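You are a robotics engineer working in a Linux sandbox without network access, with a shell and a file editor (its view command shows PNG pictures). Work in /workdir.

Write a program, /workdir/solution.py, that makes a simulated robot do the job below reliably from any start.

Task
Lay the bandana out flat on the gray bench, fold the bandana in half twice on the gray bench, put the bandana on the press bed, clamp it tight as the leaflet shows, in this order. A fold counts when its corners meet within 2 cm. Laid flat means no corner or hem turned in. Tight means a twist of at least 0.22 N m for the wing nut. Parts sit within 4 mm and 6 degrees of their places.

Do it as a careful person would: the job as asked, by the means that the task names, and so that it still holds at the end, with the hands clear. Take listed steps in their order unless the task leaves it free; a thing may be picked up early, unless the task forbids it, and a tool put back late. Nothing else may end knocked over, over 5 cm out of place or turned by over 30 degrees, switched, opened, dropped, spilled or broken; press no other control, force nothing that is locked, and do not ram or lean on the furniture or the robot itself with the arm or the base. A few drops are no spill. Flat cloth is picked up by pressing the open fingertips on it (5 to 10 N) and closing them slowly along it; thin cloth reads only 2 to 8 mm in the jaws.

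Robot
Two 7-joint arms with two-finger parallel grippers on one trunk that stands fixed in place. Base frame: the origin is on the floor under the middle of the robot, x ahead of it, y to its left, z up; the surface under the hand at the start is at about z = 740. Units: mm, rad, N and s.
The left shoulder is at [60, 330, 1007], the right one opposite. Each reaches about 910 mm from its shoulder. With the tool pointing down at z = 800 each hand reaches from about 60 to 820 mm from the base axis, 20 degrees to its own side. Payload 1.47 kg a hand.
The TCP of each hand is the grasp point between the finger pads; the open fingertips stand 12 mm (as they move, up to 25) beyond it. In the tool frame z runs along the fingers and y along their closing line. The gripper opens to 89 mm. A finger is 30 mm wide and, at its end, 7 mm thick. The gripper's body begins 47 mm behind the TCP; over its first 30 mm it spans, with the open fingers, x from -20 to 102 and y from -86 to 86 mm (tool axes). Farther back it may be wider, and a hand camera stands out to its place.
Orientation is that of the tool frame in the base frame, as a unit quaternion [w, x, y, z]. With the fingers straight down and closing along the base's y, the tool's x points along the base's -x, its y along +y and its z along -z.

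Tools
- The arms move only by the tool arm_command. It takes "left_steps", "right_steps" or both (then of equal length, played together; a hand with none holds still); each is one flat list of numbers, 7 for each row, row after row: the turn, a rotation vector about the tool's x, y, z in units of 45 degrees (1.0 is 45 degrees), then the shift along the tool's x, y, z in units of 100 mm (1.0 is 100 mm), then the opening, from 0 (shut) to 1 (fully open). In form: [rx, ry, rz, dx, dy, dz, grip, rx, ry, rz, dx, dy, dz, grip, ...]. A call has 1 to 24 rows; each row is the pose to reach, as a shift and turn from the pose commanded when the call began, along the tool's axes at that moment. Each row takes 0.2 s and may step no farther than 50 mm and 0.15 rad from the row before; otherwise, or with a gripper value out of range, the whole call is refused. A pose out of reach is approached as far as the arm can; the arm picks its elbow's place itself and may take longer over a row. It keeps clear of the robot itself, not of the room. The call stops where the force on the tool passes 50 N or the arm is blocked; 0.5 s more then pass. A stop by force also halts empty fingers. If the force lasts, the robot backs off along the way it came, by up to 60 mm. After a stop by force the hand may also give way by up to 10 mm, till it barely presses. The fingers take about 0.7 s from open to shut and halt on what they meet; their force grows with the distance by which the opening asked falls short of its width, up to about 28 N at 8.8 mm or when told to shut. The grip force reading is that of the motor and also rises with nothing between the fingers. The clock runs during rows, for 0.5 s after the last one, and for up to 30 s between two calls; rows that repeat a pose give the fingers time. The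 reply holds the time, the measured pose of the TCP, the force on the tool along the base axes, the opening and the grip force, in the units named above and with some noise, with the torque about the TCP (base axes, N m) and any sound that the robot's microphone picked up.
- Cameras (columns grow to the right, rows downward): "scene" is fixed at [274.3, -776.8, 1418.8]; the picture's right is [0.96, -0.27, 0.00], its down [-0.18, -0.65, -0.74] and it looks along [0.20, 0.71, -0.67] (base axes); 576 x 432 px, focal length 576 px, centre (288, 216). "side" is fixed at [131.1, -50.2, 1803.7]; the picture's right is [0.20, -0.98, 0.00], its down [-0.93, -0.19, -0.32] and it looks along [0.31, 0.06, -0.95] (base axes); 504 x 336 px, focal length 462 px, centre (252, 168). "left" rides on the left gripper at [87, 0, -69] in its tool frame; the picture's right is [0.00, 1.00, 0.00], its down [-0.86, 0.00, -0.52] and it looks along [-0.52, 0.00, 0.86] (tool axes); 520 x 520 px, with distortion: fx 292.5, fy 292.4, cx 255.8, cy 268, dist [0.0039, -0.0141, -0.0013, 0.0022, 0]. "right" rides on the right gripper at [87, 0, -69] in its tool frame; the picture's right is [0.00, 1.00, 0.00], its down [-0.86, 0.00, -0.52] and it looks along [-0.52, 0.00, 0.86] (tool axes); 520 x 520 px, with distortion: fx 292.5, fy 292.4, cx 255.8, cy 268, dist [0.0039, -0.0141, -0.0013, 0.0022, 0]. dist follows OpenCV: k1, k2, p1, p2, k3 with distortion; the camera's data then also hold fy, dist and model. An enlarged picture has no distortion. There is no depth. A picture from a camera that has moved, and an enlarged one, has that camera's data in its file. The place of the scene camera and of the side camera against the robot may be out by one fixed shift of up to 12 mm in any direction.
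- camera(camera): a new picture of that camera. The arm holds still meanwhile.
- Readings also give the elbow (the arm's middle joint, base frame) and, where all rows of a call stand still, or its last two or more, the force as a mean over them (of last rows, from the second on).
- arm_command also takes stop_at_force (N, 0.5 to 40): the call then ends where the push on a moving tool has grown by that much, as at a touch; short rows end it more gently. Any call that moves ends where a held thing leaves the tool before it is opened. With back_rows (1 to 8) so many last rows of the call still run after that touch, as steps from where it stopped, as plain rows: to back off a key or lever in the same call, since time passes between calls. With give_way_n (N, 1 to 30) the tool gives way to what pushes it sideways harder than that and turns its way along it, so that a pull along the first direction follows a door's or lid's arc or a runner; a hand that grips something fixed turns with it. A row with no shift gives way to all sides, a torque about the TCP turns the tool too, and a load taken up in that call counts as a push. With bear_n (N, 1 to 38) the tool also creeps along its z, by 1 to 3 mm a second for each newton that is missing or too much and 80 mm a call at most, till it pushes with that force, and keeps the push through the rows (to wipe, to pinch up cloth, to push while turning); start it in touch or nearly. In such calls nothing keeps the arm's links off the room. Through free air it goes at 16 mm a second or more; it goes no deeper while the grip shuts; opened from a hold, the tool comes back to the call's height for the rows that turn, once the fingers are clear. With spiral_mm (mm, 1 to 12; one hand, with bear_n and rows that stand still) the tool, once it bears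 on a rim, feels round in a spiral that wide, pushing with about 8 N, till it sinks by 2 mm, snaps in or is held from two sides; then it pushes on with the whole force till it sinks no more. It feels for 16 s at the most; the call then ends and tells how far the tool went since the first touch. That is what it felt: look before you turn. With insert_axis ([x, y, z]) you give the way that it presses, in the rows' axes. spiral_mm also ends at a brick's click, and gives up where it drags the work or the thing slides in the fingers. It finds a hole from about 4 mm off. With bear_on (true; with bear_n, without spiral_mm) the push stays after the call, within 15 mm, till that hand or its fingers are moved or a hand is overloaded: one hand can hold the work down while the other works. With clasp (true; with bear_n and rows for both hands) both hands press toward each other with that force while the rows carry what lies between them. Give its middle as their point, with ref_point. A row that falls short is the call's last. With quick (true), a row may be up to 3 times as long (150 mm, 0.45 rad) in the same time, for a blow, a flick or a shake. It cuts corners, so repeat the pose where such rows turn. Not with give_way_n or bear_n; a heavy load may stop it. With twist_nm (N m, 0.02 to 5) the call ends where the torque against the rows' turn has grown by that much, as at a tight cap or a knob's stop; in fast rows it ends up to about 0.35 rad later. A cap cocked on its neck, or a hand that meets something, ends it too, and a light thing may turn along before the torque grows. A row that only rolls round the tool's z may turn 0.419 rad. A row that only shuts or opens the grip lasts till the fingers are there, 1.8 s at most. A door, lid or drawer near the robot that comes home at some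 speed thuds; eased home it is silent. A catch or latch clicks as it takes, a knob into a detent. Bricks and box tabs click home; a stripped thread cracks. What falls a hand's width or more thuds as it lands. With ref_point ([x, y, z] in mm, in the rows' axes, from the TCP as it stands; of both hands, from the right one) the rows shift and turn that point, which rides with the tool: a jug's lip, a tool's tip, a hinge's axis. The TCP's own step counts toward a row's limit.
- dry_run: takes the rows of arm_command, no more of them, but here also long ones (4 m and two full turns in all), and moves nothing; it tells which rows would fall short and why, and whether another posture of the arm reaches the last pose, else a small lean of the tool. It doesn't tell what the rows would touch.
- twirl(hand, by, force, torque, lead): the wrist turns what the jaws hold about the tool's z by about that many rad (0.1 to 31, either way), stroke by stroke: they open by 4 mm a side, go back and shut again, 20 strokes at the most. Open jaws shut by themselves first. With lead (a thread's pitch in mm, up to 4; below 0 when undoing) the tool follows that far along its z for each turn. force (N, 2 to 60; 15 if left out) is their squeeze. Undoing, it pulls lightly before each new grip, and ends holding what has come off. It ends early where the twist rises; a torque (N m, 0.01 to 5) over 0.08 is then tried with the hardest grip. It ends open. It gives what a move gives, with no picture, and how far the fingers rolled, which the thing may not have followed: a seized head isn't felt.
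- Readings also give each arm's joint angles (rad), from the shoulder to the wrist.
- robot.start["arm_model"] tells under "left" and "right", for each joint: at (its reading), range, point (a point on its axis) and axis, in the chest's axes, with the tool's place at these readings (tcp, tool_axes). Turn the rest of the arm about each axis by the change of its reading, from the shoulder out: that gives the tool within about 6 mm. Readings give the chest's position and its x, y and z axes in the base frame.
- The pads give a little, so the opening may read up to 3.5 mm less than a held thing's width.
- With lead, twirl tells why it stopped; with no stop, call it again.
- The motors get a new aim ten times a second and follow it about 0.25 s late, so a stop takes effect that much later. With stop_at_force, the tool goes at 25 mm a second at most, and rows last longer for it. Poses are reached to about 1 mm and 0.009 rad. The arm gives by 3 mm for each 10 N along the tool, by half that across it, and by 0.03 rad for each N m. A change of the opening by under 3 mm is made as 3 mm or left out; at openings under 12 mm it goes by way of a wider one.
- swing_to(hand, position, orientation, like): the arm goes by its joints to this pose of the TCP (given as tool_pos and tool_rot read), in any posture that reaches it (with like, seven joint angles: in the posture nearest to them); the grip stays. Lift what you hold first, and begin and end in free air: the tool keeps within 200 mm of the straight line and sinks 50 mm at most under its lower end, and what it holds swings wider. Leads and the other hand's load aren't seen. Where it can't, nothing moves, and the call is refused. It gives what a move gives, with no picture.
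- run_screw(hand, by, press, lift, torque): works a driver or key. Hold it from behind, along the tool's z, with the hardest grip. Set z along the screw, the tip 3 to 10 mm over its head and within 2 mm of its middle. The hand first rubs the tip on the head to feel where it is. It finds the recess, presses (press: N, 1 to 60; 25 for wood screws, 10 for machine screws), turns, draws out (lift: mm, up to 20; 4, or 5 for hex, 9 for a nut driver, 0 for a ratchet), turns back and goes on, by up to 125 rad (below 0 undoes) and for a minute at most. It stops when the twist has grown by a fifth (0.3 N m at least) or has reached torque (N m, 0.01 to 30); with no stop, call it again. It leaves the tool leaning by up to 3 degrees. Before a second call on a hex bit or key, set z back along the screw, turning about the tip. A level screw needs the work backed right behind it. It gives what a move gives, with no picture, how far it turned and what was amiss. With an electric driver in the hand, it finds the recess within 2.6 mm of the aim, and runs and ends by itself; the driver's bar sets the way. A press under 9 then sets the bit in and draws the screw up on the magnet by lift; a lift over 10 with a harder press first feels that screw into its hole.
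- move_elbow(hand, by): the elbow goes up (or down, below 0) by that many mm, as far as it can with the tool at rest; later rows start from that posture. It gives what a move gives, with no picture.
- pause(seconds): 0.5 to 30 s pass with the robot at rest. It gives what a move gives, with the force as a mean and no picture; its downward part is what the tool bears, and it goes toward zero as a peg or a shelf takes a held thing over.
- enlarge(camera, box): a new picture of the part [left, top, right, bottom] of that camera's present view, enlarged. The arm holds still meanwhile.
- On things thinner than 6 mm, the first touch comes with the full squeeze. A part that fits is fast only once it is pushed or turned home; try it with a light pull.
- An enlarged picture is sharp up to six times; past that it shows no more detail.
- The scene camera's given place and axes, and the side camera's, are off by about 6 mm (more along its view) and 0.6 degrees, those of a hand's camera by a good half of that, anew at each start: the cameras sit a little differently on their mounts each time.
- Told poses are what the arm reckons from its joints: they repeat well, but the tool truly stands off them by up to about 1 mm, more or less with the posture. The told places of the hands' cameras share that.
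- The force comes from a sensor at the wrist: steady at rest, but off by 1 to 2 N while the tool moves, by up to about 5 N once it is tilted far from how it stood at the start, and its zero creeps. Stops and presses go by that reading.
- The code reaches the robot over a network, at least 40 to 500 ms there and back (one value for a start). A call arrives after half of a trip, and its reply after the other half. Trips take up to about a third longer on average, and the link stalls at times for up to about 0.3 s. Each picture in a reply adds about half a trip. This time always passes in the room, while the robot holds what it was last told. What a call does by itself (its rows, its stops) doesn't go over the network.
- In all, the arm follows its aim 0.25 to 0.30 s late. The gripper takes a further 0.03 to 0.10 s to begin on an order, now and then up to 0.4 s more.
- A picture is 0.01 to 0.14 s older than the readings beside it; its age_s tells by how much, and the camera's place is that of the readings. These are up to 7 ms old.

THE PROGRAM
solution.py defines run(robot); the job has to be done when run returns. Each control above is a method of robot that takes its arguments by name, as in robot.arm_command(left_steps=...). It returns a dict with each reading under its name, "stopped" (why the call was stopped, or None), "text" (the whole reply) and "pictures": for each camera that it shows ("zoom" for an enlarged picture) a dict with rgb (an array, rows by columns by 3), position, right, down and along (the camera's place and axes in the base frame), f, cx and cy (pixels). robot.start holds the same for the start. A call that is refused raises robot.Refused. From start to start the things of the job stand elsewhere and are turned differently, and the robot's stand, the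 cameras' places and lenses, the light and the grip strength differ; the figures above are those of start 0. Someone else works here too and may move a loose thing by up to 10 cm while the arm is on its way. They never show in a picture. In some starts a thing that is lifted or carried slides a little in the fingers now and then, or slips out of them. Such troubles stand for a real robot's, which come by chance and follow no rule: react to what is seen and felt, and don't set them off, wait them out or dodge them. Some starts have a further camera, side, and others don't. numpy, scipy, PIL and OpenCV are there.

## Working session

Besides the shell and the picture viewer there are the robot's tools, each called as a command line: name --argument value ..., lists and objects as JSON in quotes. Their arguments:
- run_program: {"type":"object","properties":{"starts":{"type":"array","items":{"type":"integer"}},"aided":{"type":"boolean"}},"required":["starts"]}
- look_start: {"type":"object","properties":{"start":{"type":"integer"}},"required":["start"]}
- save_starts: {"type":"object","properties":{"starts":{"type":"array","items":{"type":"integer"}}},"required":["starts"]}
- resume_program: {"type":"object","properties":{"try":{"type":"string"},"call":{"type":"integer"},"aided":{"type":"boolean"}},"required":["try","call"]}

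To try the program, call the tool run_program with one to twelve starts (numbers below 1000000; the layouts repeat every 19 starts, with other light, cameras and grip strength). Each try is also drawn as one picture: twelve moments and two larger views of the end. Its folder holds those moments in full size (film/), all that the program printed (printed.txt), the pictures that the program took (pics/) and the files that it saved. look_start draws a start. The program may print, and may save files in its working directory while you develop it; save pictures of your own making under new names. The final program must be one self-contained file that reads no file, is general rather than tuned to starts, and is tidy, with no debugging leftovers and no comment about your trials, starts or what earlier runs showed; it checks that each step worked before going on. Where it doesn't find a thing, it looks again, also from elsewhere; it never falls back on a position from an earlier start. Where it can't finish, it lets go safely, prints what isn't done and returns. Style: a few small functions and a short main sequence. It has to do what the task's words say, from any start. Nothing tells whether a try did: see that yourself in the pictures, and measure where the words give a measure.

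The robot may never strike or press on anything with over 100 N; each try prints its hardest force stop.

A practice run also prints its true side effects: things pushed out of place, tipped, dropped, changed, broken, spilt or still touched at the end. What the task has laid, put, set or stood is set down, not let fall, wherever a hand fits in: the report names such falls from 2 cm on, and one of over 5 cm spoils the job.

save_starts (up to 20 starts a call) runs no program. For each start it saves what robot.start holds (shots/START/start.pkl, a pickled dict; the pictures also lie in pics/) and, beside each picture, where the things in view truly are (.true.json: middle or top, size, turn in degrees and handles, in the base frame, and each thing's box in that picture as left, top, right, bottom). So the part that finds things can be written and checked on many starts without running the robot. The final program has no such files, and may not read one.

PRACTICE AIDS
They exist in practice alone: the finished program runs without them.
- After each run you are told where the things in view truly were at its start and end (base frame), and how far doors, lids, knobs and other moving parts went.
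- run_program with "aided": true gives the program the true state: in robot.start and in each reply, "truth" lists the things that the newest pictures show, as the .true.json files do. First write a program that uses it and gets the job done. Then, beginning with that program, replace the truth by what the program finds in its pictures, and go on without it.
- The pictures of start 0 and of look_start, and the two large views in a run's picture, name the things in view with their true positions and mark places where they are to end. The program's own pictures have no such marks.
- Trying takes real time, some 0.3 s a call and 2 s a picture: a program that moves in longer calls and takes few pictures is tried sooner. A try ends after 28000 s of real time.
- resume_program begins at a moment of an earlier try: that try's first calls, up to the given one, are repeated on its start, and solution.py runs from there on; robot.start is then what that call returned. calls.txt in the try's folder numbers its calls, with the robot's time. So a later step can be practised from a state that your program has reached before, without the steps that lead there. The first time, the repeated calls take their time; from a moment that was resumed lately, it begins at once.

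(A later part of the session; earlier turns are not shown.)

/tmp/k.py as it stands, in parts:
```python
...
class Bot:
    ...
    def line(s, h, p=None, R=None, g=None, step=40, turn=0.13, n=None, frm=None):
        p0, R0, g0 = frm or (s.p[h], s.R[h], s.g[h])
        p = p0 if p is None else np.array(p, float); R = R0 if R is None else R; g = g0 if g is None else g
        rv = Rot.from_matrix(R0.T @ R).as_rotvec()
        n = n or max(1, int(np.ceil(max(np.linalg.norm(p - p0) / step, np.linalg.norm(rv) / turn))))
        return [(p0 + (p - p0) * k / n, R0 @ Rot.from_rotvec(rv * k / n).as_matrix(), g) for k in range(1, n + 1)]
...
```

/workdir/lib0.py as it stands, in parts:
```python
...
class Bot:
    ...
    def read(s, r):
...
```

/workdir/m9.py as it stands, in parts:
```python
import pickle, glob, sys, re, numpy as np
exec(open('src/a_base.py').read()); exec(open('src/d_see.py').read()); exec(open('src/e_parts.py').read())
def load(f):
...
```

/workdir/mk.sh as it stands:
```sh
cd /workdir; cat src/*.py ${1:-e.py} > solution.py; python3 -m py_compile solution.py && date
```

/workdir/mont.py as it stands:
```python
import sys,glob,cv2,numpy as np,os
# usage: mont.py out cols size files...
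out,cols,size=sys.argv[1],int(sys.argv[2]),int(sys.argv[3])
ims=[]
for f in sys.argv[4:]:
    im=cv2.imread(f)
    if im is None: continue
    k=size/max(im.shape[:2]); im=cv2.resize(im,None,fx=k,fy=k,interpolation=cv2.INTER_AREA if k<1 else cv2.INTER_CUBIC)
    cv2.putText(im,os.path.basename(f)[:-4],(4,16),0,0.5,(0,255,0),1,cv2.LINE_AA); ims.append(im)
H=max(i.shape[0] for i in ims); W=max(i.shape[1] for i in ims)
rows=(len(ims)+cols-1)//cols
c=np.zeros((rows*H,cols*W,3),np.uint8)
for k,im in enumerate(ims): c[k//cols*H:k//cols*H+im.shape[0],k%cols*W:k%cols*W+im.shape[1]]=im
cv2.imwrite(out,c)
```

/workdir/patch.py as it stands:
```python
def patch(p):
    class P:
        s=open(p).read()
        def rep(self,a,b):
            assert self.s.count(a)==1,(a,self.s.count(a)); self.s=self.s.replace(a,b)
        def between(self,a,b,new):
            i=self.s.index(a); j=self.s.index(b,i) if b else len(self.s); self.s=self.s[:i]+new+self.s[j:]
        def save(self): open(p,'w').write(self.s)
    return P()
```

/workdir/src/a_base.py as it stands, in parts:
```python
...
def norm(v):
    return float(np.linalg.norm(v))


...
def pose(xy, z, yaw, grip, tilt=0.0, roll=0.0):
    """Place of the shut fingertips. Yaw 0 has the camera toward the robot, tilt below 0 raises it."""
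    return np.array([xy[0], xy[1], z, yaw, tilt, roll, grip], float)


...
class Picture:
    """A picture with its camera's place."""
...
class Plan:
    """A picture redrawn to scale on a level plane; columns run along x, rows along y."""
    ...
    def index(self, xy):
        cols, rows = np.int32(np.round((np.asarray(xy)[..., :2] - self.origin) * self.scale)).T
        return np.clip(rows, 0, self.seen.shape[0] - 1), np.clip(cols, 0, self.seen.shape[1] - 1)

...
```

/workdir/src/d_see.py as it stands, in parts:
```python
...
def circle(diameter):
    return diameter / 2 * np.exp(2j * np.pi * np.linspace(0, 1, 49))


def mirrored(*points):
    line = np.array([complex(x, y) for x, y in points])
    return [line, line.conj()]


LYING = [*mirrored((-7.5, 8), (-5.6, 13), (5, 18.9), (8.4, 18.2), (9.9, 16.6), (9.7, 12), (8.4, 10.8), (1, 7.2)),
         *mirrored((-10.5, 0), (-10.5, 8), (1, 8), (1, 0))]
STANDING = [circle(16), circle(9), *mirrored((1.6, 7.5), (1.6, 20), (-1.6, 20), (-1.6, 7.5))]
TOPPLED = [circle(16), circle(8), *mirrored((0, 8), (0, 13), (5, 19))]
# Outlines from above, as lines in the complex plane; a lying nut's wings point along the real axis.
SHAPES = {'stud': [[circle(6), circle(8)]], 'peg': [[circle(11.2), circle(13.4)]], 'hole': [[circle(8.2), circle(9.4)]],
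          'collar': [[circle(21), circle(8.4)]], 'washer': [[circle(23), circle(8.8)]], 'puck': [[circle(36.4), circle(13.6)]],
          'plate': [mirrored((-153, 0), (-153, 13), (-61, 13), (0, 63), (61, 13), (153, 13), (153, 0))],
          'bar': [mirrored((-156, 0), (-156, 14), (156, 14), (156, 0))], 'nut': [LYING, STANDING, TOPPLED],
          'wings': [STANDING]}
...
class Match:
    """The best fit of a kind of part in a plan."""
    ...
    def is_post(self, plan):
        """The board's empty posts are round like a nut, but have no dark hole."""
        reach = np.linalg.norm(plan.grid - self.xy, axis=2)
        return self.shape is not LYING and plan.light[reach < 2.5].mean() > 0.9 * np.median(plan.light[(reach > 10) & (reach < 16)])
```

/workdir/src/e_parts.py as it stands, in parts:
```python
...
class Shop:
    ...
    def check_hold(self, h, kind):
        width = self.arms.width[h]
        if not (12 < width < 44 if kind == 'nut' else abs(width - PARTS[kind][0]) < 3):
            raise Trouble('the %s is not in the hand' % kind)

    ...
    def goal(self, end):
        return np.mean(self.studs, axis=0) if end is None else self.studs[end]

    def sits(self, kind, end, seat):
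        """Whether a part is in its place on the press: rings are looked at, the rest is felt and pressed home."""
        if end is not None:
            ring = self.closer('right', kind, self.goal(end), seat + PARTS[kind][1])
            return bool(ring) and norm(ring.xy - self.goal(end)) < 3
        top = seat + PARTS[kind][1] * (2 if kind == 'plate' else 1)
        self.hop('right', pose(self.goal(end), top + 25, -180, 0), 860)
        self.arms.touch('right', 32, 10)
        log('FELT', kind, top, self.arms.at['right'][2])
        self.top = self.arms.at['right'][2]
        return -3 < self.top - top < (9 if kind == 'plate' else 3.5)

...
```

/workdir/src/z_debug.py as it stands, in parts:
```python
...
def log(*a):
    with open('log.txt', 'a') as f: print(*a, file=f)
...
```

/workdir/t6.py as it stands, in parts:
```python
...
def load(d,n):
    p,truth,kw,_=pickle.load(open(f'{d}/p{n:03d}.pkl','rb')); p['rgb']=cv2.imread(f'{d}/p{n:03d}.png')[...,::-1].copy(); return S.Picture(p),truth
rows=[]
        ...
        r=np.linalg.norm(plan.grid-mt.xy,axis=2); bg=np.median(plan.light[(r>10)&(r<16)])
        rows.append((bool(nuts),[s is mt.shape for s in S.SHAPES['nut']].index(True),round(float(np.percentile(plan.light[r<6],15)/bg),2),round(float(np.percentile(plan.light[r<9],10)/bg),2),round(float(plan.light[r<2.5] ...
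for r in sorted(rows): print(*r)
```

```bash
cd /workdir && for s in 59 60 62 64 65 67 68 69 71 73 75; do echo "== $s $(grep -m1 free runs/040_start$s/log.txt)"; grep -E "^(CORNERS fold2|CORNERS bed|OFFSET|STROKE right touch 7[4-6][0-9].[0-9] .* (-8|-7.[0-9]|-8.[0-9]) |BITE)" runs/040_start$s/log.txt | head -5 | sed -e 's/d01.*max/max/' | cut -c1-170; done; python3 - <<'EOF'
import pickle,glob
for s in (59,62):
  last=None
  for f in sorted(glob.glob('/workdir/runs/040_start%d/p*.pkl'%s)):
    t=[(t['centre'],t['own_corners'][0]) for t in pickle.load(open(f,'rb'))[1] if t['name']=='bandana' and t['centre'][2]>755 and t['centre'][1]<-100]
    if t and t!=last: print(s,f[-8:],t)
    last=t or last
EOF
python3 mont.py v/a.png 6 260 $(for s in 59 60 62 64 65 67 68 69 71 73; do ls runs/040_start$s/c*.png | tail -1; done)
```

```text
== 59 free 260.4660949707031 270.4660949707031 667.4660949707031 [ 482.5 -183.9]
CORNERS fold2 [[327, 172, 741], [327, 170, 743], [331, 174, 746], [337, 171, 741]] max 10 top 754 open 0.26 [387  78 743]
STROKE right touch 747.6 [ 434.6    1.2  742.7 -148.9   -0.    -8.3    0. ] 4.0 [ 0.  -0.4  4.9]
BITE 3.6
CORNERS bed [[447, -79, 758], [447, -81, 759], [452, -81, 762], [455, -77, 758]] max 9 top 786 open 0.24 [ 495 -179  763]
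OFFSET [13.8  3.3] 156.1123809814453
== 60 free 256.375 266.375 662.375 [ 483.4 -284.9]
CORNERS fold2 [[295, 47, 741], [326, 67, 747], [319, 67, 748], [293, 44, 746]] max 40 top 765 open 0.27 [373 -31 744]
CORNERS fold2 [[324, 70, 750], [321, 67, 741], [326, 69, 741], [333, 68, 751]] max 16 top 751 open 0.26 [382 -23 742]
BITE 1.5
CORNERS bed [[467, -180, 767], [466, -171, 760], [472, -167, 760], [474, -185, 767]] max 19 top 780 open 0.26 [ 500 -278  763]
OFFSET [17.9  2. ] 61.018585205078125
== 62 free 209.0 240 658.0 [ 433.  -184.5]
CORNERS fold2 [[281, 178, 744], [283, 171, 741], [279, 174, 741], [277, 171, 741]] max 9 top 760 open 0.26 [335  81 743]
STROKE right touch 747.7 [ 383.     3.7  741.3 -149.1   -0.3   -8.3    0. ] 0.0 [ 0.1 -1.2  4.6]
BITE 0.0
CORNERS bed [[281, 176, 745], [282, 174, 741], [278, 177, 741], [275, 173, 741]] max 8 top 760 open 0.26 [335  82 743]
OFFSET [-94.  257.3] 164.9511947631836
== 64 free 254.15189615885413 264.15189615885413 675.1518961588541 [ 483.2 -235.3]
CORNERS fold2 [[323, 122, 741], [327, 120, 741], [323, 126, 744], [324, 121, 742]] max 8 top 752 open 0.26 [380  28 743]
BITE 2.3
CORNERS bed [[418, -152, 758], [422, -151, 758], [421, -156, 761], [419, -156, 759]] max 6 top 779 open 0.25 [ 485 -241  762]
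OFFSET [  4.5 -13.8] 80.24974060058594
== 65 free 310.0 320.0 700 [ 531.8 -134.7]
CORNERS fold2 [[375, 226, 744], [380, 220, 741], [377, 224, 742], [377, 219, 743]] max 8 top 754 open 0.26 [435 130 743]
STROKE right touch 747.6 [ 483.1   56.8  742.2 -146.9    0.    -8.4    0. ] 3.7 [-0.6 -0.5  4.4]
BITE 3.2
CORNERS bed [[507, -29, 761], [510, -26, 758], [507, -26, 759], [506, -32, 760]] max 7 top 788 open 0.23 [ 548 -129  763]
OFFSET [13.9  2.4] 153.93939590454102
== 67 free 204.0 240 669.0 [ 433.2 -333.9]
CORNERS fold2 [[271, 19, 741], [281, 17, 741], [272, 24, 747], [269, 17, 741]] max 13 top 763 open 0.26 [329 -73 743]
STROKE right touch 747.9 [ 370.5 -149.1  742.6 -148.9   -0.5   -7.8    0. ] 4.1 [ 0.2 -0.1  5.1]
BITE 3.2
CORNERS bed [[379, -235, 759], [390, -232, 758], [378, -243, 763], [373, -245, 758]] max 21 top 773 open 0.27 [ 435 -333  759]
OFFSET [ 2.6 -3.8] 73.51589965820312
== 68 free 305.0 315.0 700 [ 532.2 -284.8]
CORNERS fold2 [[380, 75, 742], [383, 70, 741], [375, 73, 742], [371, 67, 743]] max 13 top 758 open 0.26 [432 -22 743]
BITE 2.9
CORNERS bed [[470, -187, 761], [474, -178, 758], [468, -178, 759], [462, -189, 761]] max 17 top 768 open 0.27 [ 525 -278  759]
OFFSET [-7.6  2.5] 74.17220306396484
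== 69 free 307.0 317.0 700 [ 533.2 -184.8]
CORNERS fold2 [[371, 171, 741], [383, 170, 741], [378, 174, 748], [374, 164, 742]] max 12 top 765 open 0.26 [433  77 743]
STROKE right touch 748.4 [ 478.6    3.1  742.4 -148.    -0.6   -8.2    0. ] 2.0 [ 0.1 -0.7  4.6]
BITE 2.0
CORNERS bed [[490, -69, 761], [502, -68, 758], [494, -81, 765], [487, -84, 761]] max 22 top 773 open 0.28 [ 538 -177  759]
OFFSET [4.7 4.4] 67.31098937988281
== 71 free 263.33330281575525 273.33330281575525 700 [ 483.3 -334.6]
CORNERS fold2 [[332, 21, 743], [335, 18, 741], [327, 22, 742], [328, 15, 743]] max 9 top 758 open 0.26 [389 -70 743]
BITE 2.8
CORNERS bed [[457, -245, 760], [458, -239, 758], [451, -240, 758], [452, -247, 760]] max 10 top 779 open 0.25 [ 500 -339  762]
OFFSET [ 18.7 -11.2] 158.39439392089844
== 73 free 211.0 240 630.0 [ 433.4 -234.7]
CORNERS fold2 [[276, 119, 741], [278, 117, 745], [281, 118, 745], [286, 117, 741]] max 10 top 758 open 0.26 [336  24 743]
STROKE right touch 747.9 [ 383.4  -46.3  742.9 -148.1   -0.5   -8.3    0. ] 2.9 [-0.3 -0.6  4.9]
BITE 2.9
CORNERS bed [[391, -127, 759], [390, -133, 761], [397, -137, 762], [400, -127, 758]] max 12 top 780 open 0.26 [ 438 -232  761]
OFFSET [8.1 2.4] 157.32839965820312
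== 75 free 207.0 240 624.0 [ 432.5 -284.7]
CORNERS fold2 [[275, 69, 742], [275, 68, 745], [267, 72, 744], [270, 67, 743]] max 9 top 766 open 0.26 [330 -22 743]
STROKE right touch 747.7 [ 376.1  -95.5  741.8 -147.3   -0.3   -8.3    0. ] 2.7 [ 0.3 -0.3  5.1]
BITE 2.7
CORNERS bed [[449, -163, 759], [444, -175, 762], [438, -168, 761], [440, -169, 760]] max 13 top 776 open 0.26 [ 465 -275  761]
OFFSET [31.5  4.9] 53.9008903503418
59 p136.pkl [([495.0, -179.0, 763.0], [447.0, -79.0, 758.0])]
59 p236.pkl [([489.0, -205.0, 761.0], [441.0, -105.0, 758.0])]
59 p267.pkl [([488.0, -208.0, 761.0], [441.0, -108.0, 758.0])]
62 p114.pkl [([449.0, -177.0, 762.0], [409.0, -89.0, 768.0])]
62 p213.pkl [([448.0, -184.0, 760.0], [408.0, -96.0, 770.0])]
62 p243.pkl [([448.0, -185.0, 760.0], [407.0, -97.0, 769.0])]
62 p280.pkl [([447.0, -190.0, 760.0], [402.0, -104.0, 769.0])]
62 p555.pkl [([447.0, -192.0, 760.0], [401.0, -106.0, 768.0])]
62 p562.pkl [([448.0, -205.0, 760.0], [390.0, -126.0, 764.0])]
```

View /workdir/v/a.png

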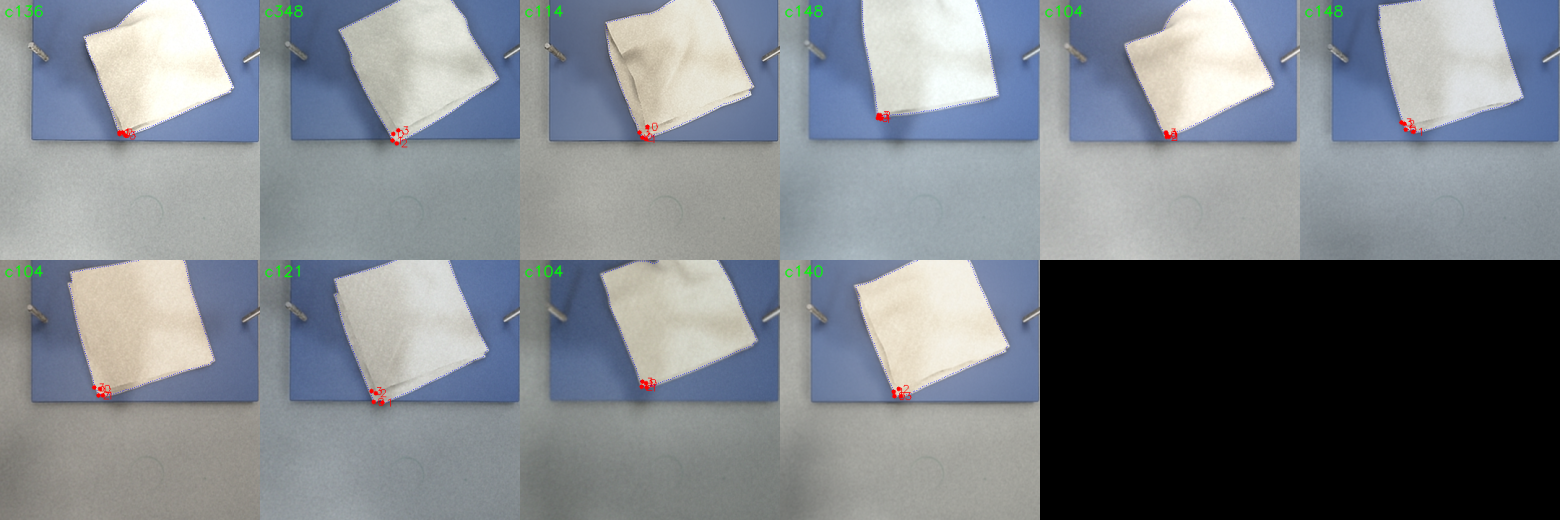

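```bash
cd /workdir && python3 mont.py v/a.png 4 400 $(for s in 59 62 64 65 67 69 71 73; do f=$(ls runs/040_start$s/c*.png | tail -1); echo ${f/\/c/\/p}; done) ; python3 mont.py v/b.png 4 400 $(for s in 59 62 64 65 67 69 71 73; do ls runs/040_start$s/film/* | tail -1; done); ls runs/040_start59/film/ runs/040_start59 | head -30 | tr '\n' ' '; grep -A14 "CORNERS fold2" runs/040_start59/log.txt | cut -c1-200
```

```text
runs/040_start59: c034.pkl c034.png c044.pkl c044.png c058.pkl c058.png c071.pkl c071.png c085.pkl c085.png c099.pkl c099.png c110.pkl c110.png c125.pkl c125.png c136.pkl c136.png calls.txt film film.png log.txt p004.pkl p004.png p008.pkl p008.png p012.pkl p012.png p015.pkl CORNERS fold2 [[327, 172, 741], [327, 170, 743], [331, 174, 746], [337, 171, 741]] d01 3 d23 8 d03 10 d12 6 max 10 top 754 open 0.26 [387  78 743]
126 arm_c 350.8 1310s  l[426.8, 436.0, 985.0] F[0.1, 0.0, 0.1] T-0.01 w88.9 q[-0.4 -0.5  1.5] e1297 
127 arm_c 356.2 1320s  r[445.6, -18.6, 781.4] F[-0.2, 0.4, 0.4] T0.01 w41.8 q[ 0.4  0.  -0.1] e1260 
128 arm_c 358.4 1330s {'stop_at_force': 3} r[446.4, -17.4, 767.1] F[-0.2, 0.2, 0.7] T0.01 w41.8 q[ 0.4  0.  -0.1] e1255 stopped in row 8 (right hand): the force on the tool changed by as much as was a
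129 arm_c 366.6 1379s {'bear_n': 5} r[436.4, -1.9, 767.4] F[0.0, -0.4, 4.9] T0.01 w4.0 q[ 0.4  0.  -0.1] e1254 
STROKE right touch 747.6 [ 434.6    1.2  742.7 -148.9   -0.    -8.3    0. ] 4.0 [ 0.  -0.4  4.9]
130 arm_c 368.0 1391s  r[433.6, 0.8, 779.6] F[0.0, 0.3, 1.0] T0.0 w3.6 q[ 0.4 -0.1  0.2] e1258 
BITE 3.6
131 arm_c 372.2 1423s  r[523.7, -262.6, 794.8] F[-0.2, 0.4, 0.6] T0.01 w3.6 q[ 0.3 -0.2 -0.3] e1274 
132 arm_c 374.0 1433s {'stop_at_force': 3} r[525.1, -264.6, 787.5] F[0.0, 0.2, 1.8] T0.01 w4.3 q[ 0.3 -0.2 -0.3] e1270 stopped in row 6 (right hand): the force on the tool changed by as much as was as
133 arm_c 376.8 1449s {'bear_n': 3} r[532.6, -286.4, 781.0] F[-0.4, 1.1, 2.9] T0.01 w46.1 q[ 0.3 -0.2 -0.5] e1265 
STROKE right touch 762.7 [ 531.9 -284.5  756.1 -159.5   -0.1   -4.6   46. ] 46.1 [-0.4  1.1  2.9]
134 arm_c 378.2 1453s  r[532.1, -285.5, 890.5] F[-0.3, 0.3, 0.5] T0.0 w45.7 q[ 0.1 -0.2 -0.4] e1290 
135 arm_c 380.6 1456s  r[394.3, -82.0, 1102.0] F[0.3, 0.3, 0.6] T0.0 w88.9 q[-0.4  0.2  0.7] e1299 
136 pic r
```

View /workdir/v/a.png

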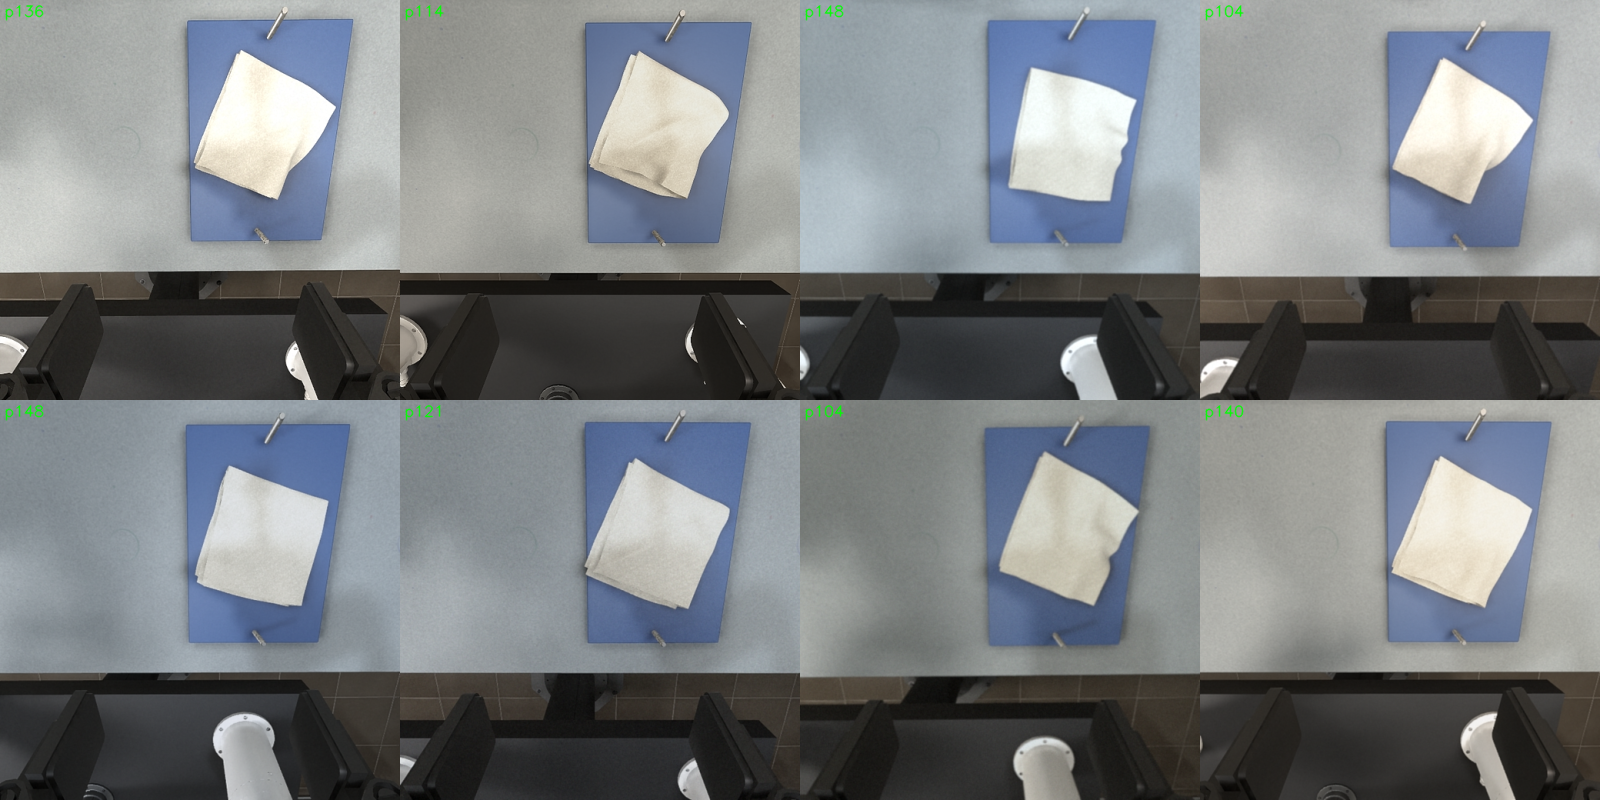

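View /workdir/runs/040_start59/film.png

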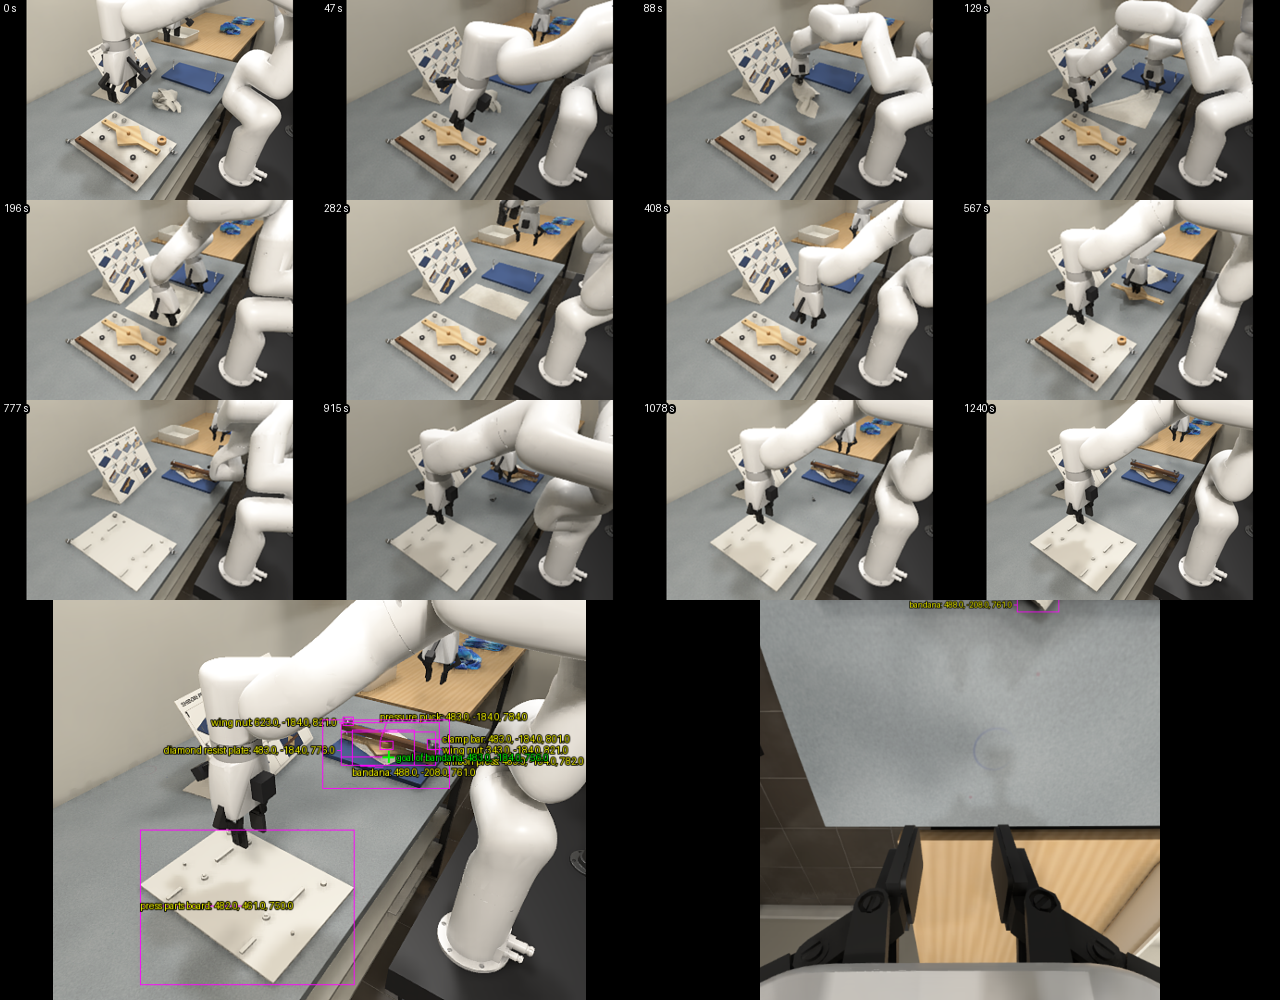

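```bash
cd /workdir && cat > lay.py <<'EOF'
import glob,re,sys,numpy as np,ast
np.set_printoptions(precision=0,suppress=True,linewidth=200)
for d in sorted(sum((glob.glob('runs/%s_*'%b) for b in sys.argv[1:]),[])):
    out=[]; flat=None; ang=None
    L=open(d+'/log.txt').read().split('\n')
    for i,l in enumerate(L):
        m=re.match(r'CORNERS (\w+) (\[\[.*?\]\]).*top (\d+).*\[ *(-?\d+) +(-?\d+)',l)
        if l.startswith('BITE') or l.startswith('VAR'): out.append(l)
        if not m: continue
        c=np.array(ast.literal_eval(m[2]),float)[:,:2]; mid=np.array([float(m[4]),float(m[5])])
        if m[1]=='look': flat=c; continue
        if flat is None: continue
        f=flat-flat.mean(0); idx=[int(np.argmax(f@np.array(v))) for v in ((-1,1),(-1,-1),(1,-1),(1,1))]  # near outer, near inner, far inner, far outer
        p=c[idx]
        if m[1]=='fold1': out.append('f1 near %s far %s'%(p[0]-p[1],p[3]-p[2])); continue
        dg=p.mean(0)-mid; a=np.arctan2(dg[1],dg[0])-np.radians(135); R=np.array([[np.cos(a),np.sin(a)],[-np.sin(a),np.cos(a)]])
        q=(p-p.mean(0))@R.T
        out.append('%s top..bot x%s y%s max %.0f z%s'%(m[1],q[:,0],q[:,1],np.linalg.norm(p[:,None]-p[None],axis=2).max(),m[3]))
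    if out: print(d[5:],' | '.join(out).replace('.',''))
EOF
python3 lay.py 037 040
```

```text
037_start32 VAR 10805 {'P': 2}
037_start33 VAR 10185 {'P': 0}
037_start34 VAR 10910 {'P': 2}
037_start35 VAR 10089 {'P': 0}
037_start36 VAR 10405 {'P': 1} | hang topbot x[ 133  140 -138 -135] y[  90   98  -86 -103] max 340 z932 | laid topbot x[-114 -118  115  117] y[-118 -123  119  122] max 340 z765 | f1 near [7 1] far [4 0] | shut topbot x[-69 -73  70  71] y[-77 -80  78  79] max 215 z844 | hang topbot x[-10  -5   4  12] y[-5 -3 -1  9] max 26 z952 | laid topbot x[ 8 -3 -3 -1] y[ 3 -1 -4  3] max 13 z792 | fold2 topbot x[ 8 -3 -3 -1] y[ 2 -0 -4  2] max 12 z754
037_start37 VAR 9925 {'P': 1}
037_start38 VAR 10903 {'P': 1} | hang topbot x[ 153  150 -157 -146] y[ 65  60 -55 -70] max 332 z932 | laid topbot x[-119 -112  118  114] y[-119 -120  121  118] max 337 z765 | f1 near [-4  6] far [-5  2] | shut topbot x[-83 -76  81  77] y[-81 -81  83  80] max 232 z845 | hang topbot x[-11  -1   1  11] y[ 3 -6 -2  5] max 22 z949 | laid topbot x[-2 -1 -3  6] y[ 2 -2 -2  2] max 10 z791 | fold2 topbot x[-1 -1 -4  6] y[ 3 -3 -1  1] max 10 z752 | bitten topbot x[ 0 -2 -4  6] y[ 0 -3  0  2] max 10 z765 | BITE 28
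037_start39 VAR 10198 {'P': 1} | hang topbot x[ 131  115 -128 -118] y[ 108  110 -107 -110] max 337 z931 | laid topbot x[-121 -116  121  116] y[-119 -118  118  119] max 338 z765 | f1 near [-3  4] far [-2  4] | shut topbot x[-81 -77  82  76] y[-81 -82  82  82] max 230 z844 | hang topbot x[-15   2   3  10] y[ 4 -1 -2 -1] max 26 z950 | laid topbot x[-2 -2 -2  6] y[ 1 -3  0  1] max 8 z791 | fold2 topbot x[-2 -2 -2  6] y[ 1 -2 -0  2] max 8 z758 | bitten topbot x[ 1 -2 -3  5] y[-1 -2  1  3] max 9 z763 | BITE 29
037_start40 VAR 10013 {'P': 2}
037_start43 VAR 10106 {'P': 2} | hang topbot x[-117 -121  118  120] y[-114 -121  114  120] max 341 z931 | laid topbot x[-118 -117  117  118] y[-117 -123  119  122] max 339 z765 | f1 near [4 5] far [3 0] | shut topbot x[-82 -82  81  82] y[-79 -85  82  82] max 234 z844 | hang topbot x[-2 -5  4  4] y[-4 -1  3  2] max 10 z947 | laid topbot x[ 1 -2 -1  2] y[-2  0 -2  4] max 6 z788 | fold2 topbot x[ 1 -2 -1  2] y[-1  1 -3  4] max 8 z753
037_start46 VAR 10802 {'P': 2}
037_start50 VAR 10458 {'P': 0}
040_start57 f1 near [11  7] far [2 1]
040_start59 f1 near [-3  1] far [-4  3] | fold2 topbot x[-0 -3 -3  6] y[ 2 -3 -1  1] max 10 z754 | BITE 36 | bed topbot x[ 2 -3 -3  4] y[-1 -3 -1  4] max 9 z786
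040_start60 f1 near [1 1] far [ 1 -1] | fold2 topbot x[ 16   9 -13 -12] y[ 13  12 -14 -11] max 40 z765 | f1 near [ 5 -1] far [3 1] | fold2 topbot x[ 7 -2 -5 -0] y[ 1  1 -3  0] max 12 z751 | BITE 15 | bed topbot x[ 8 -0 -6 -2] y[-6 -5  2  9] max 18 z780
040_start62 f1 near [-4  4] far [0 3] | fold2 topbot x[-0 -2 -1  4] y[ 5 -3  0 -2] max 8 z760 | BITE 00 | bed topbot x[ 2 -3 -1  3] y[ 1 -3  2 -0] max 7 z760 | BITE 19 | bed topbot x[ 8 -5 -4  0] y[-8 -4  4  8] max 17 z786
040_start64 f1 near [-1  3] far [-5 -2] | fold2 topbot x[-2  0 -1  3] y[ 3 -1 -1 -1] max 7 z752 | BITE 23 | bed topbot x[ 1 -1 -2  2] y[-2 -2  1  3] max 6 z779
040_start65 f1 near [-2  6] far [1 1] | fold2 topbot x[-3  0 -1  3] y[ 3 -3  2 -2] max 8 z754 | BITE 32 | bed topbot x[-0  0 -1  1] y[-1 -4  2  3] max 7 z788
040_start67 f1 near [-3  3] far [-7  1] | fold2 topbot x[-2 -4 -2  8] y[ 4 -3 -1 -0] max 12 z763 | BITE 32 | bed topbot x[-1 -5 -2  8] y[-5 -8  3  9] max 21 z773
040_start68 f1 near [0 3] far [-1 -3] | fold2 topbot x[ 2 -5 -3  6] y[ 4 -6  1  0] max 12 z758 | BITE 29 | bed topbot x[ 2 -5 -2  4] y[-4 -7  5  6] max 16 z768
040_start69 f1 near [-6  6] far [-7  3] | fold2 topbot x[ 0 -1 -6  6] y[ 4 -6 -0  2] max 12 z765 | BITE 20 | bed topbot x[ 3 -3 -5  5] y[ -5 -10   5  10] max 22 z773
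040_start71 f1 near [-1  3] far [-5  3] | fold2 topbot x[ 1 -2 -4  5] y[ 2 -4  2 -0] max 9 z758 | BITE 28 | bed topbot x[ 3 -1 -4  2] y[-1 -5  1  5] max 10 z779
040_start73 f1 near [-7  4] far [-5  0] | fold2 topbot x[ 1 -2 -4  6] y[ 0 -1  0  1] max 10 z758 | BITE 29 | bed topbot x[ 5 -3 -5  4] y[-5 -4  2  6] max 12 z780
040_start75 f1 near [ 7 -1] far [1 2] | fold2 topbot x[ 3 -5 -1  3] y[-0  2 -2  1] max 9 z766 | BITE 27 | bed topbot x[ 4 -4 -2  2] y[-5 -2 -2  8] max 13 z776 | BITE 27 | bed topbot x[ 3 -5 -2  3] y[-4 -1 -2  7] max 12 z781 | BITE 32 | bed topbot x[ 3 -5 -2  4] y[-4 -1 -2  7] max 12 z783 | BITE 36 | bed topbot x[ 3 -5 -2  4] y[-4 -1 -2  7] max 12 z782 | BITE 48 | bed topbot x[ 43 -15 -15 -13] y[-46  16  13  18] max 85 z785
```

```bash
cd /workdir && python3 mont.py v/a.png 4 380 runs/040_start67/p{423,432,436,437,439,440,442,445}.png; grep -h -E "CLOSER (left|right) nut" runs/03[3-5]*/log.txt runs/040*/log.txt | awk '{print $4, $(NF-1)}' | sort | uniq -c | tr '\n' ';'; echo; grep -h "^CHECK" runs/040_start6[47]/log.txt | sort | uniq -c | tr '\n' ';'; echo; for s in 59 60 62 64 68 69 71 73; do echo $s $(grep -E "^(PICK .* nut|STOPPED|NUT first)" runs/040_start$s/log.txt | sed -e 's/PICK \(.\)[a-z]* nut.*\] \([0-9.]*\) \[.*/P\1\2/' -e 's/NUT first.*/N/' -e 's/STOPPED \([0-9]*\).*\[.*, .*, \(.*\)\] .*/S\1(\2)/'); done
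```

```text
      2 0.20 2;      1 0.22 1;      1 0.30 2;      1 0.31 0;      2 0.33 0;      4 0.34 0;      2 0.35 0;      2 0.35 2;      1 0.37 2;      2 0.38 2;      1 0.39 0;      1 0.39 2;      1 0.40 0;      2 0.40 2;      1 0.41 2;      1 0.43 0;      3 0.43 2;      6 0.44 2;      3 0.45 2;     10 0.46 2;      2 0.47 0;      1 0.47 1;      4 0.47 2;      1 0.48 0;      3 0.48 2;      2 0.49 0;      2 0.49 2;      1 0.50 0;      4 0.50 2;      1 0.51 0;      1 0.51 1;      1 0.51 2;      2 0.52 0;      2 0.53 0;      3 0.54 0;      1 0.54 2;      3 0.55 0;      1 0.55 1;      5 0.56 0;      3 0.57 0;      2 0.57 1;      3 0.57 2;      4 0.58 0;      1 0.58 1;      1 0.59 0;      8 0.59 1;      2 0.59 2;      2 0.60 0;      3 0.60 1;      1 0.61 0;      8 0.61 1;      2 0.61 2;      1 0.62 0;      9 0.62 1;      2 0.63 0;      7 0.63 1;      4 0.64 0;      7 0.64 1;      2 0.65 0;      3 0.65 1;      3 0.66 0;      4 0.66 1;      1 0.67 0;      9 0.67 1;      4 0.68 0;      6 0.68 1;      2 0.69 0;      1 0.69 1;      2 0.71 1;      3 0.72 1;      2 0.73 0;      3 0.73 1;      1 0.74 0;      1 0.74 1;
      2 CHECK 0.21;      3 CHECK 0.27;      4 CHECK 0.28;      6 CHECK 0.29;      9 CHECK 0.30;     11 CHECK 0.31;      9 CHECK 0.32;      7 CHECK 0.33;      2 CHECK 0.34;      7 CHECK 0.35;      1 CHECK 0.36;      1 CHECK 0.37;      1 CHECK 0.38;      1 CHECK 0.40;      2 CHECK 0.43;      3 CHECK 0.44;      1 CHECK 0.45;      3 CHECK 0.46;      4 CHECK 0.47;      2 CHECK 0.48;      3 CHECK 0.49;      6 CHECK 0.50;      1 CHECK 0.54;      1 CHECK 0.56;      1 CHECK 0.57;      2 CHECK 0.59;      1 CHECK 0.60;      1 CHECK 0.62;      3 CHECK 0.63;      4 CHECK 0.64;      2 CHECK 0.66;      1 CHECK 0.72;      1 CHECK 0.77;      1 CHECK 0.80;      1 CHECK 0.81;      1 CHECK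 0.82;      1 CHECK 0.83;      1 CHECK 0.86;      2 CHECK 0.87;      1 CHECK 0.88;      1 CHECK 0.90;
59 Pl15.5 Pl15.5 Pr15.8 N Pl15.5 Pl38.2 Pr15.8 N S1(-0.03) S0(-0.05) S0(-0.04) S0(-0.09)
60 Pl33.9 Pl15.6 Pr15.9 N Pl33.3 Pl15.6 Pr15.9 N
62 Pl38.4 Pl37.9 Pl16.8 Pl19.2 Pr16.1 N Pl3.1 Pl3.1 Pl0.0 Pl3.1 Pl3.1 Pl0.0 Pl3.1 Pl3.1 Pl0.0 Pl3.1 Pl15.6 Pr16.1 N S1(-0.06) S0(-0.01) S0(-0.08) S0(-0.03)
64 Pl34.0 Pl18.5 Pr16.0 N
68 Pl38.4 Pr16.0 N Pl38.4 Pl18.9 Pr16.0 N S1(-0.06) S0(-0.06) S0(-0.06) S0(-0.06)
69 Pl37.3 Pl15.7 Pr15.7 N Pl31.7 Pl18.4 Pl38.0 Pr16.0 N S3(-0.05) S0(0.09) S0(0.09) S0(0.01)
71 Pl37.2 Pl15.5 Pr16.0 N Pl20.4 Pl15.5 Pr16.0 N S1(0.07) S0(-0.05) S0(-0.03) S0(-0.04)
73 Pl38.3 Pr15.9 N Pl33.6 Pl15.7 Pr15.9 N S3(-0.03) S0(-0.03) S0(-0.03) S0(-0.03)
```

View /workdir/v/a.png

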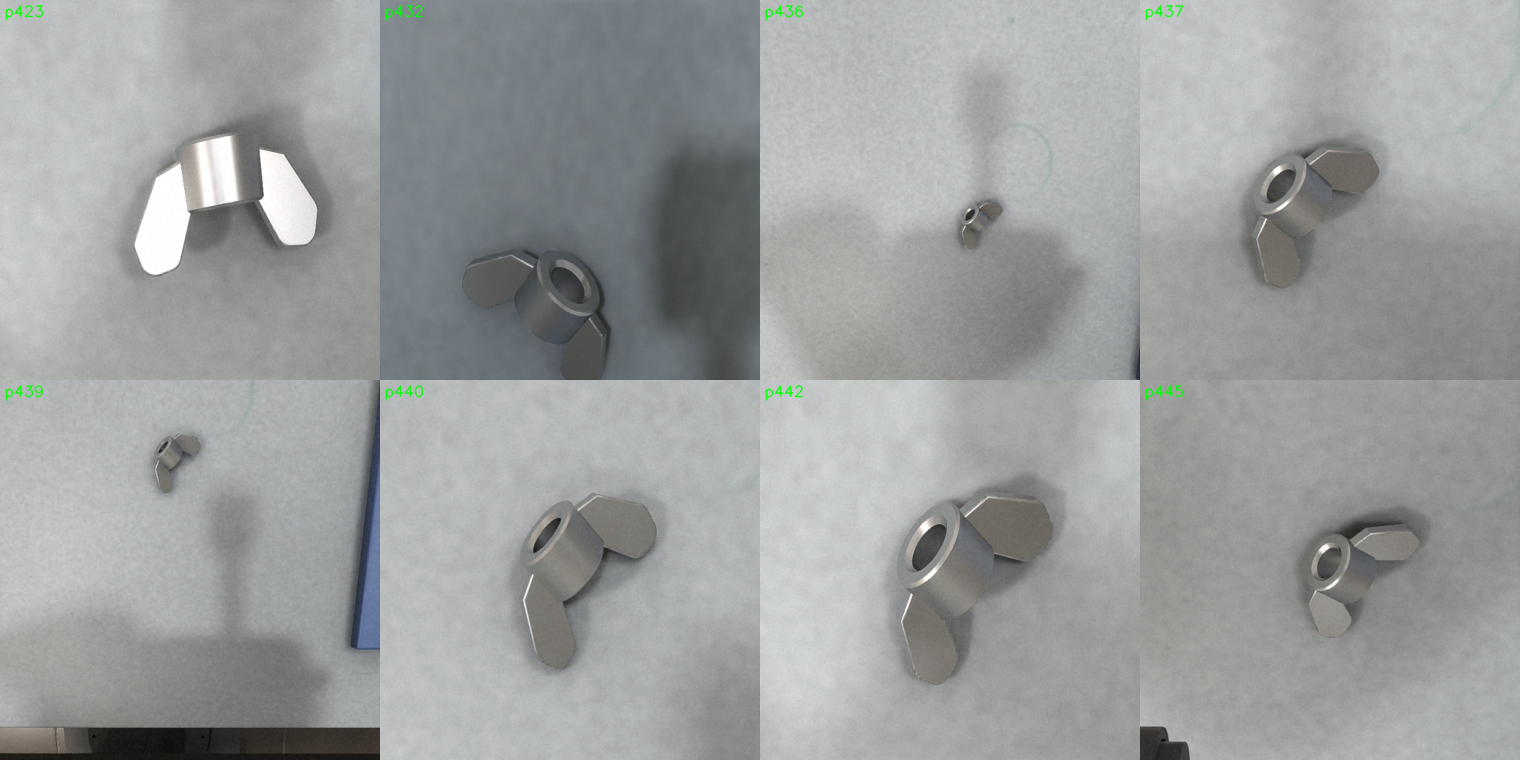

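```bash
cd /workdir && cp src/c_cloth.py src_c_cloth_040.py && cp src/e_parts.py src_e_parts_040.py
python3 - <<'EOF'
from patch import patch
f=patch('src/d_see.py')
f.rep("""TOPPLED = [""","""LEANING = [*(0.85 * line.real + 1j * line.imag for line in LYING[:2]), *mirrored((-9, 8), (1, 8), (4, 5.6), (5.2, 0)),
           *(0.53 * ring.real - 9 + 1j * ring.imag for ring in (circle(16), circle(9)))]
TOPPLED = [""")
f.rep("[LYING, STANDING, TOPPLED]","[LYING, STANDING, TOPPLED, LEANING]")
f.rep("""return self.shape is not LYING and plan.light[reach < 2.5].mean() > 0.9 * np.median(plan.light[(reach > 10) & (reach < 16)])""",
"""return self.shape is TOPPLED and np.percentile(plan.light[reach < 6], 15) > 0.75 * np.median(plan.light[(reach > 10) & (reach < 16)])""")
f.save()
f=patch('src/e_parts.py')
f.rep("""(12 < width < 44 if kind == 'nut' else""","""(9 < width < 44 or abs(width - 3.2) < 0.7 if kind == 'nut' else""")
f.rep("""pose(self.goal(end), top + 25, -180, 0), 860)""","""pose(self.goal(end) + [15 * (kind == 'puck'), 0], top + 25, -90, 0), 860)""")
f.rep("return -3 < self.top - top","return -5 < self.top - top")
f.save()
EOF
./mk.sh; cat > t7.py <<'EOF'
import pickle,cv2,numpy as np,sys
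sys.path.insert(0,'/workdir'); import solution as S
def load(d,n):
    p,truth,kw,_=pickle.load(open(f'{d}/p{n:03d}.pkl','rb')); p['rgb']=cv2.imread(f'{d}/p{n:03d}.png')[...,::-1].copy(); return S.Picture(p),truth
for n,half,sc in ((423,38,3),(432,38,3),(436,125,1.6),(437,34,3),(439,125,1.6),(440,34,3),(442,38,3),(444,125,1.6),(445,34,3)):
    pic,t=load('runs/040_start67',n); plan=S.Plan(pic,[400,-80],half,748,sc); m=S.Match(plan,'nut',sizes=(0.955,1.005) if half==38 else (1,))
    print(n,'%.2f'%m.score,m.xy,m.angle,[s is m.shape for s in S.SHAPES['nut']].index(True))
EOF
python3 t7.py; sed -i "s/rows.append((bool(nuts),/rows.append((bool(nuts),mt.is_post(plan),[t['tilt'] for t in nuts][:1],/" t6.py; timeout 500 python3 t6.py > /tmp/t6.txt; awk '{print $1,$2,$3,$4}' /tmp/t6.txt | sort | uniq -c; awk '$1=="False" && $2=="False"' /tmp/t6.txt
```

```text
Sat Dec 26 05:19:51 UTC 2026
423 0.65 [405.  -77.7] 186 0
432 0.44 [395.3 -90.3] 228 3
436 0.41 [395.  -91.2] 234 3
437 0.46 [395. -91.] 228 3
439 0.42 [396.2 -91.2] 228 3
440 0.46 [394.3 -92.7] 222 0
442 0.50 [396.7 -90.7] 228 3
444 0.44 [394.4 -90.6] 234 3
445 0.41 [395.  -90.3] 234 3
     35 False True [] 2
     32 True False [0] 1
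     12 True False [0] 2
      1 True False [122] 0
      5 True False [122] 3
      1 True False [145] 1
      1 True False [145] 2
     71 True False [90] 0
```

```bash
cd /workdir && grep -n "LEANING" src/d_see.py && grep -n "15 \* (kind" src/e_parts.py && ls runs | tail -2 && python3 -c "
import pickle
for i in (0,2,3,5,7,8,10,11,12,14,16,18):
    s=pickle.load(open('shots/%d/start.pkl'%i,'rb')); print(i,{k:[round(v) for v in p['position']] for k,p in s['pictures'].items() if k in('scene','side')}, s['pictures']['scene']['rgb'].shape)"
```

```text
17:LEANING = [*(0.85 * line.real + 1j * line.imag for line in LYING[:2]), *mirrored((-9, 8), (1, 8), (4, 5.6), (5.2, 0)),
24:          'bar': [mirrored((-156, 0), (-156, 14), (156, 14), (156, 0))], 'nut': [LYING, STANDING, TOPPLED, LEANING],
256:        self.hop('right', pose(self.goal(end) + [15 * (kind == 'puck'), 0], top + 25, -90, 0), 860)
040_start73
040_start75
0 {'scene': [274, -777, 1419], 'side': [131, -50, 1804]} (432, 576, 3)
2 {'scene': [904, 831, 1403], 'side': [220, -134, 1781]} (432, 576, 3)
3 {'scene': [76, 821, 1894], 'side': [219, -176, 1791]} (432, 576, 3)
5 {'scene': [624, 981, 1876], 'side': [172, -670, 1271]} (432, 576, 3)
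7 {'scene': [714, 758, 1571], 'side': [205, 32, 1814]} (432, 576, 3)
8 {'scene': [431, 978, 1474], 'side': [877, 396, 1805]} (432, 576, 3)
10 {'scene': [870, -390, 1658], 'side': [51, -800, 1218]} (432, 576, 3)
11 {'scene': [314, -604, 1560], 'side': [609, -65, 1857]} (432, 576, 3)
12 {'scene': [967, 533, 1695], 'side': [333, 138, 1843]} (432, 576, 3)
14 {'scene': [953, 546, 1512], 'side': [142, -95, 1795]} (432, 576, 3)
16 {'scene': [740, 745, 1571], 'side': [-75, 856, 1196]} (432, 576, 3)
18 {'scene': [529, 853, 1461], 'side': [-36, 869, 1084]} (432, 576, 3)
```

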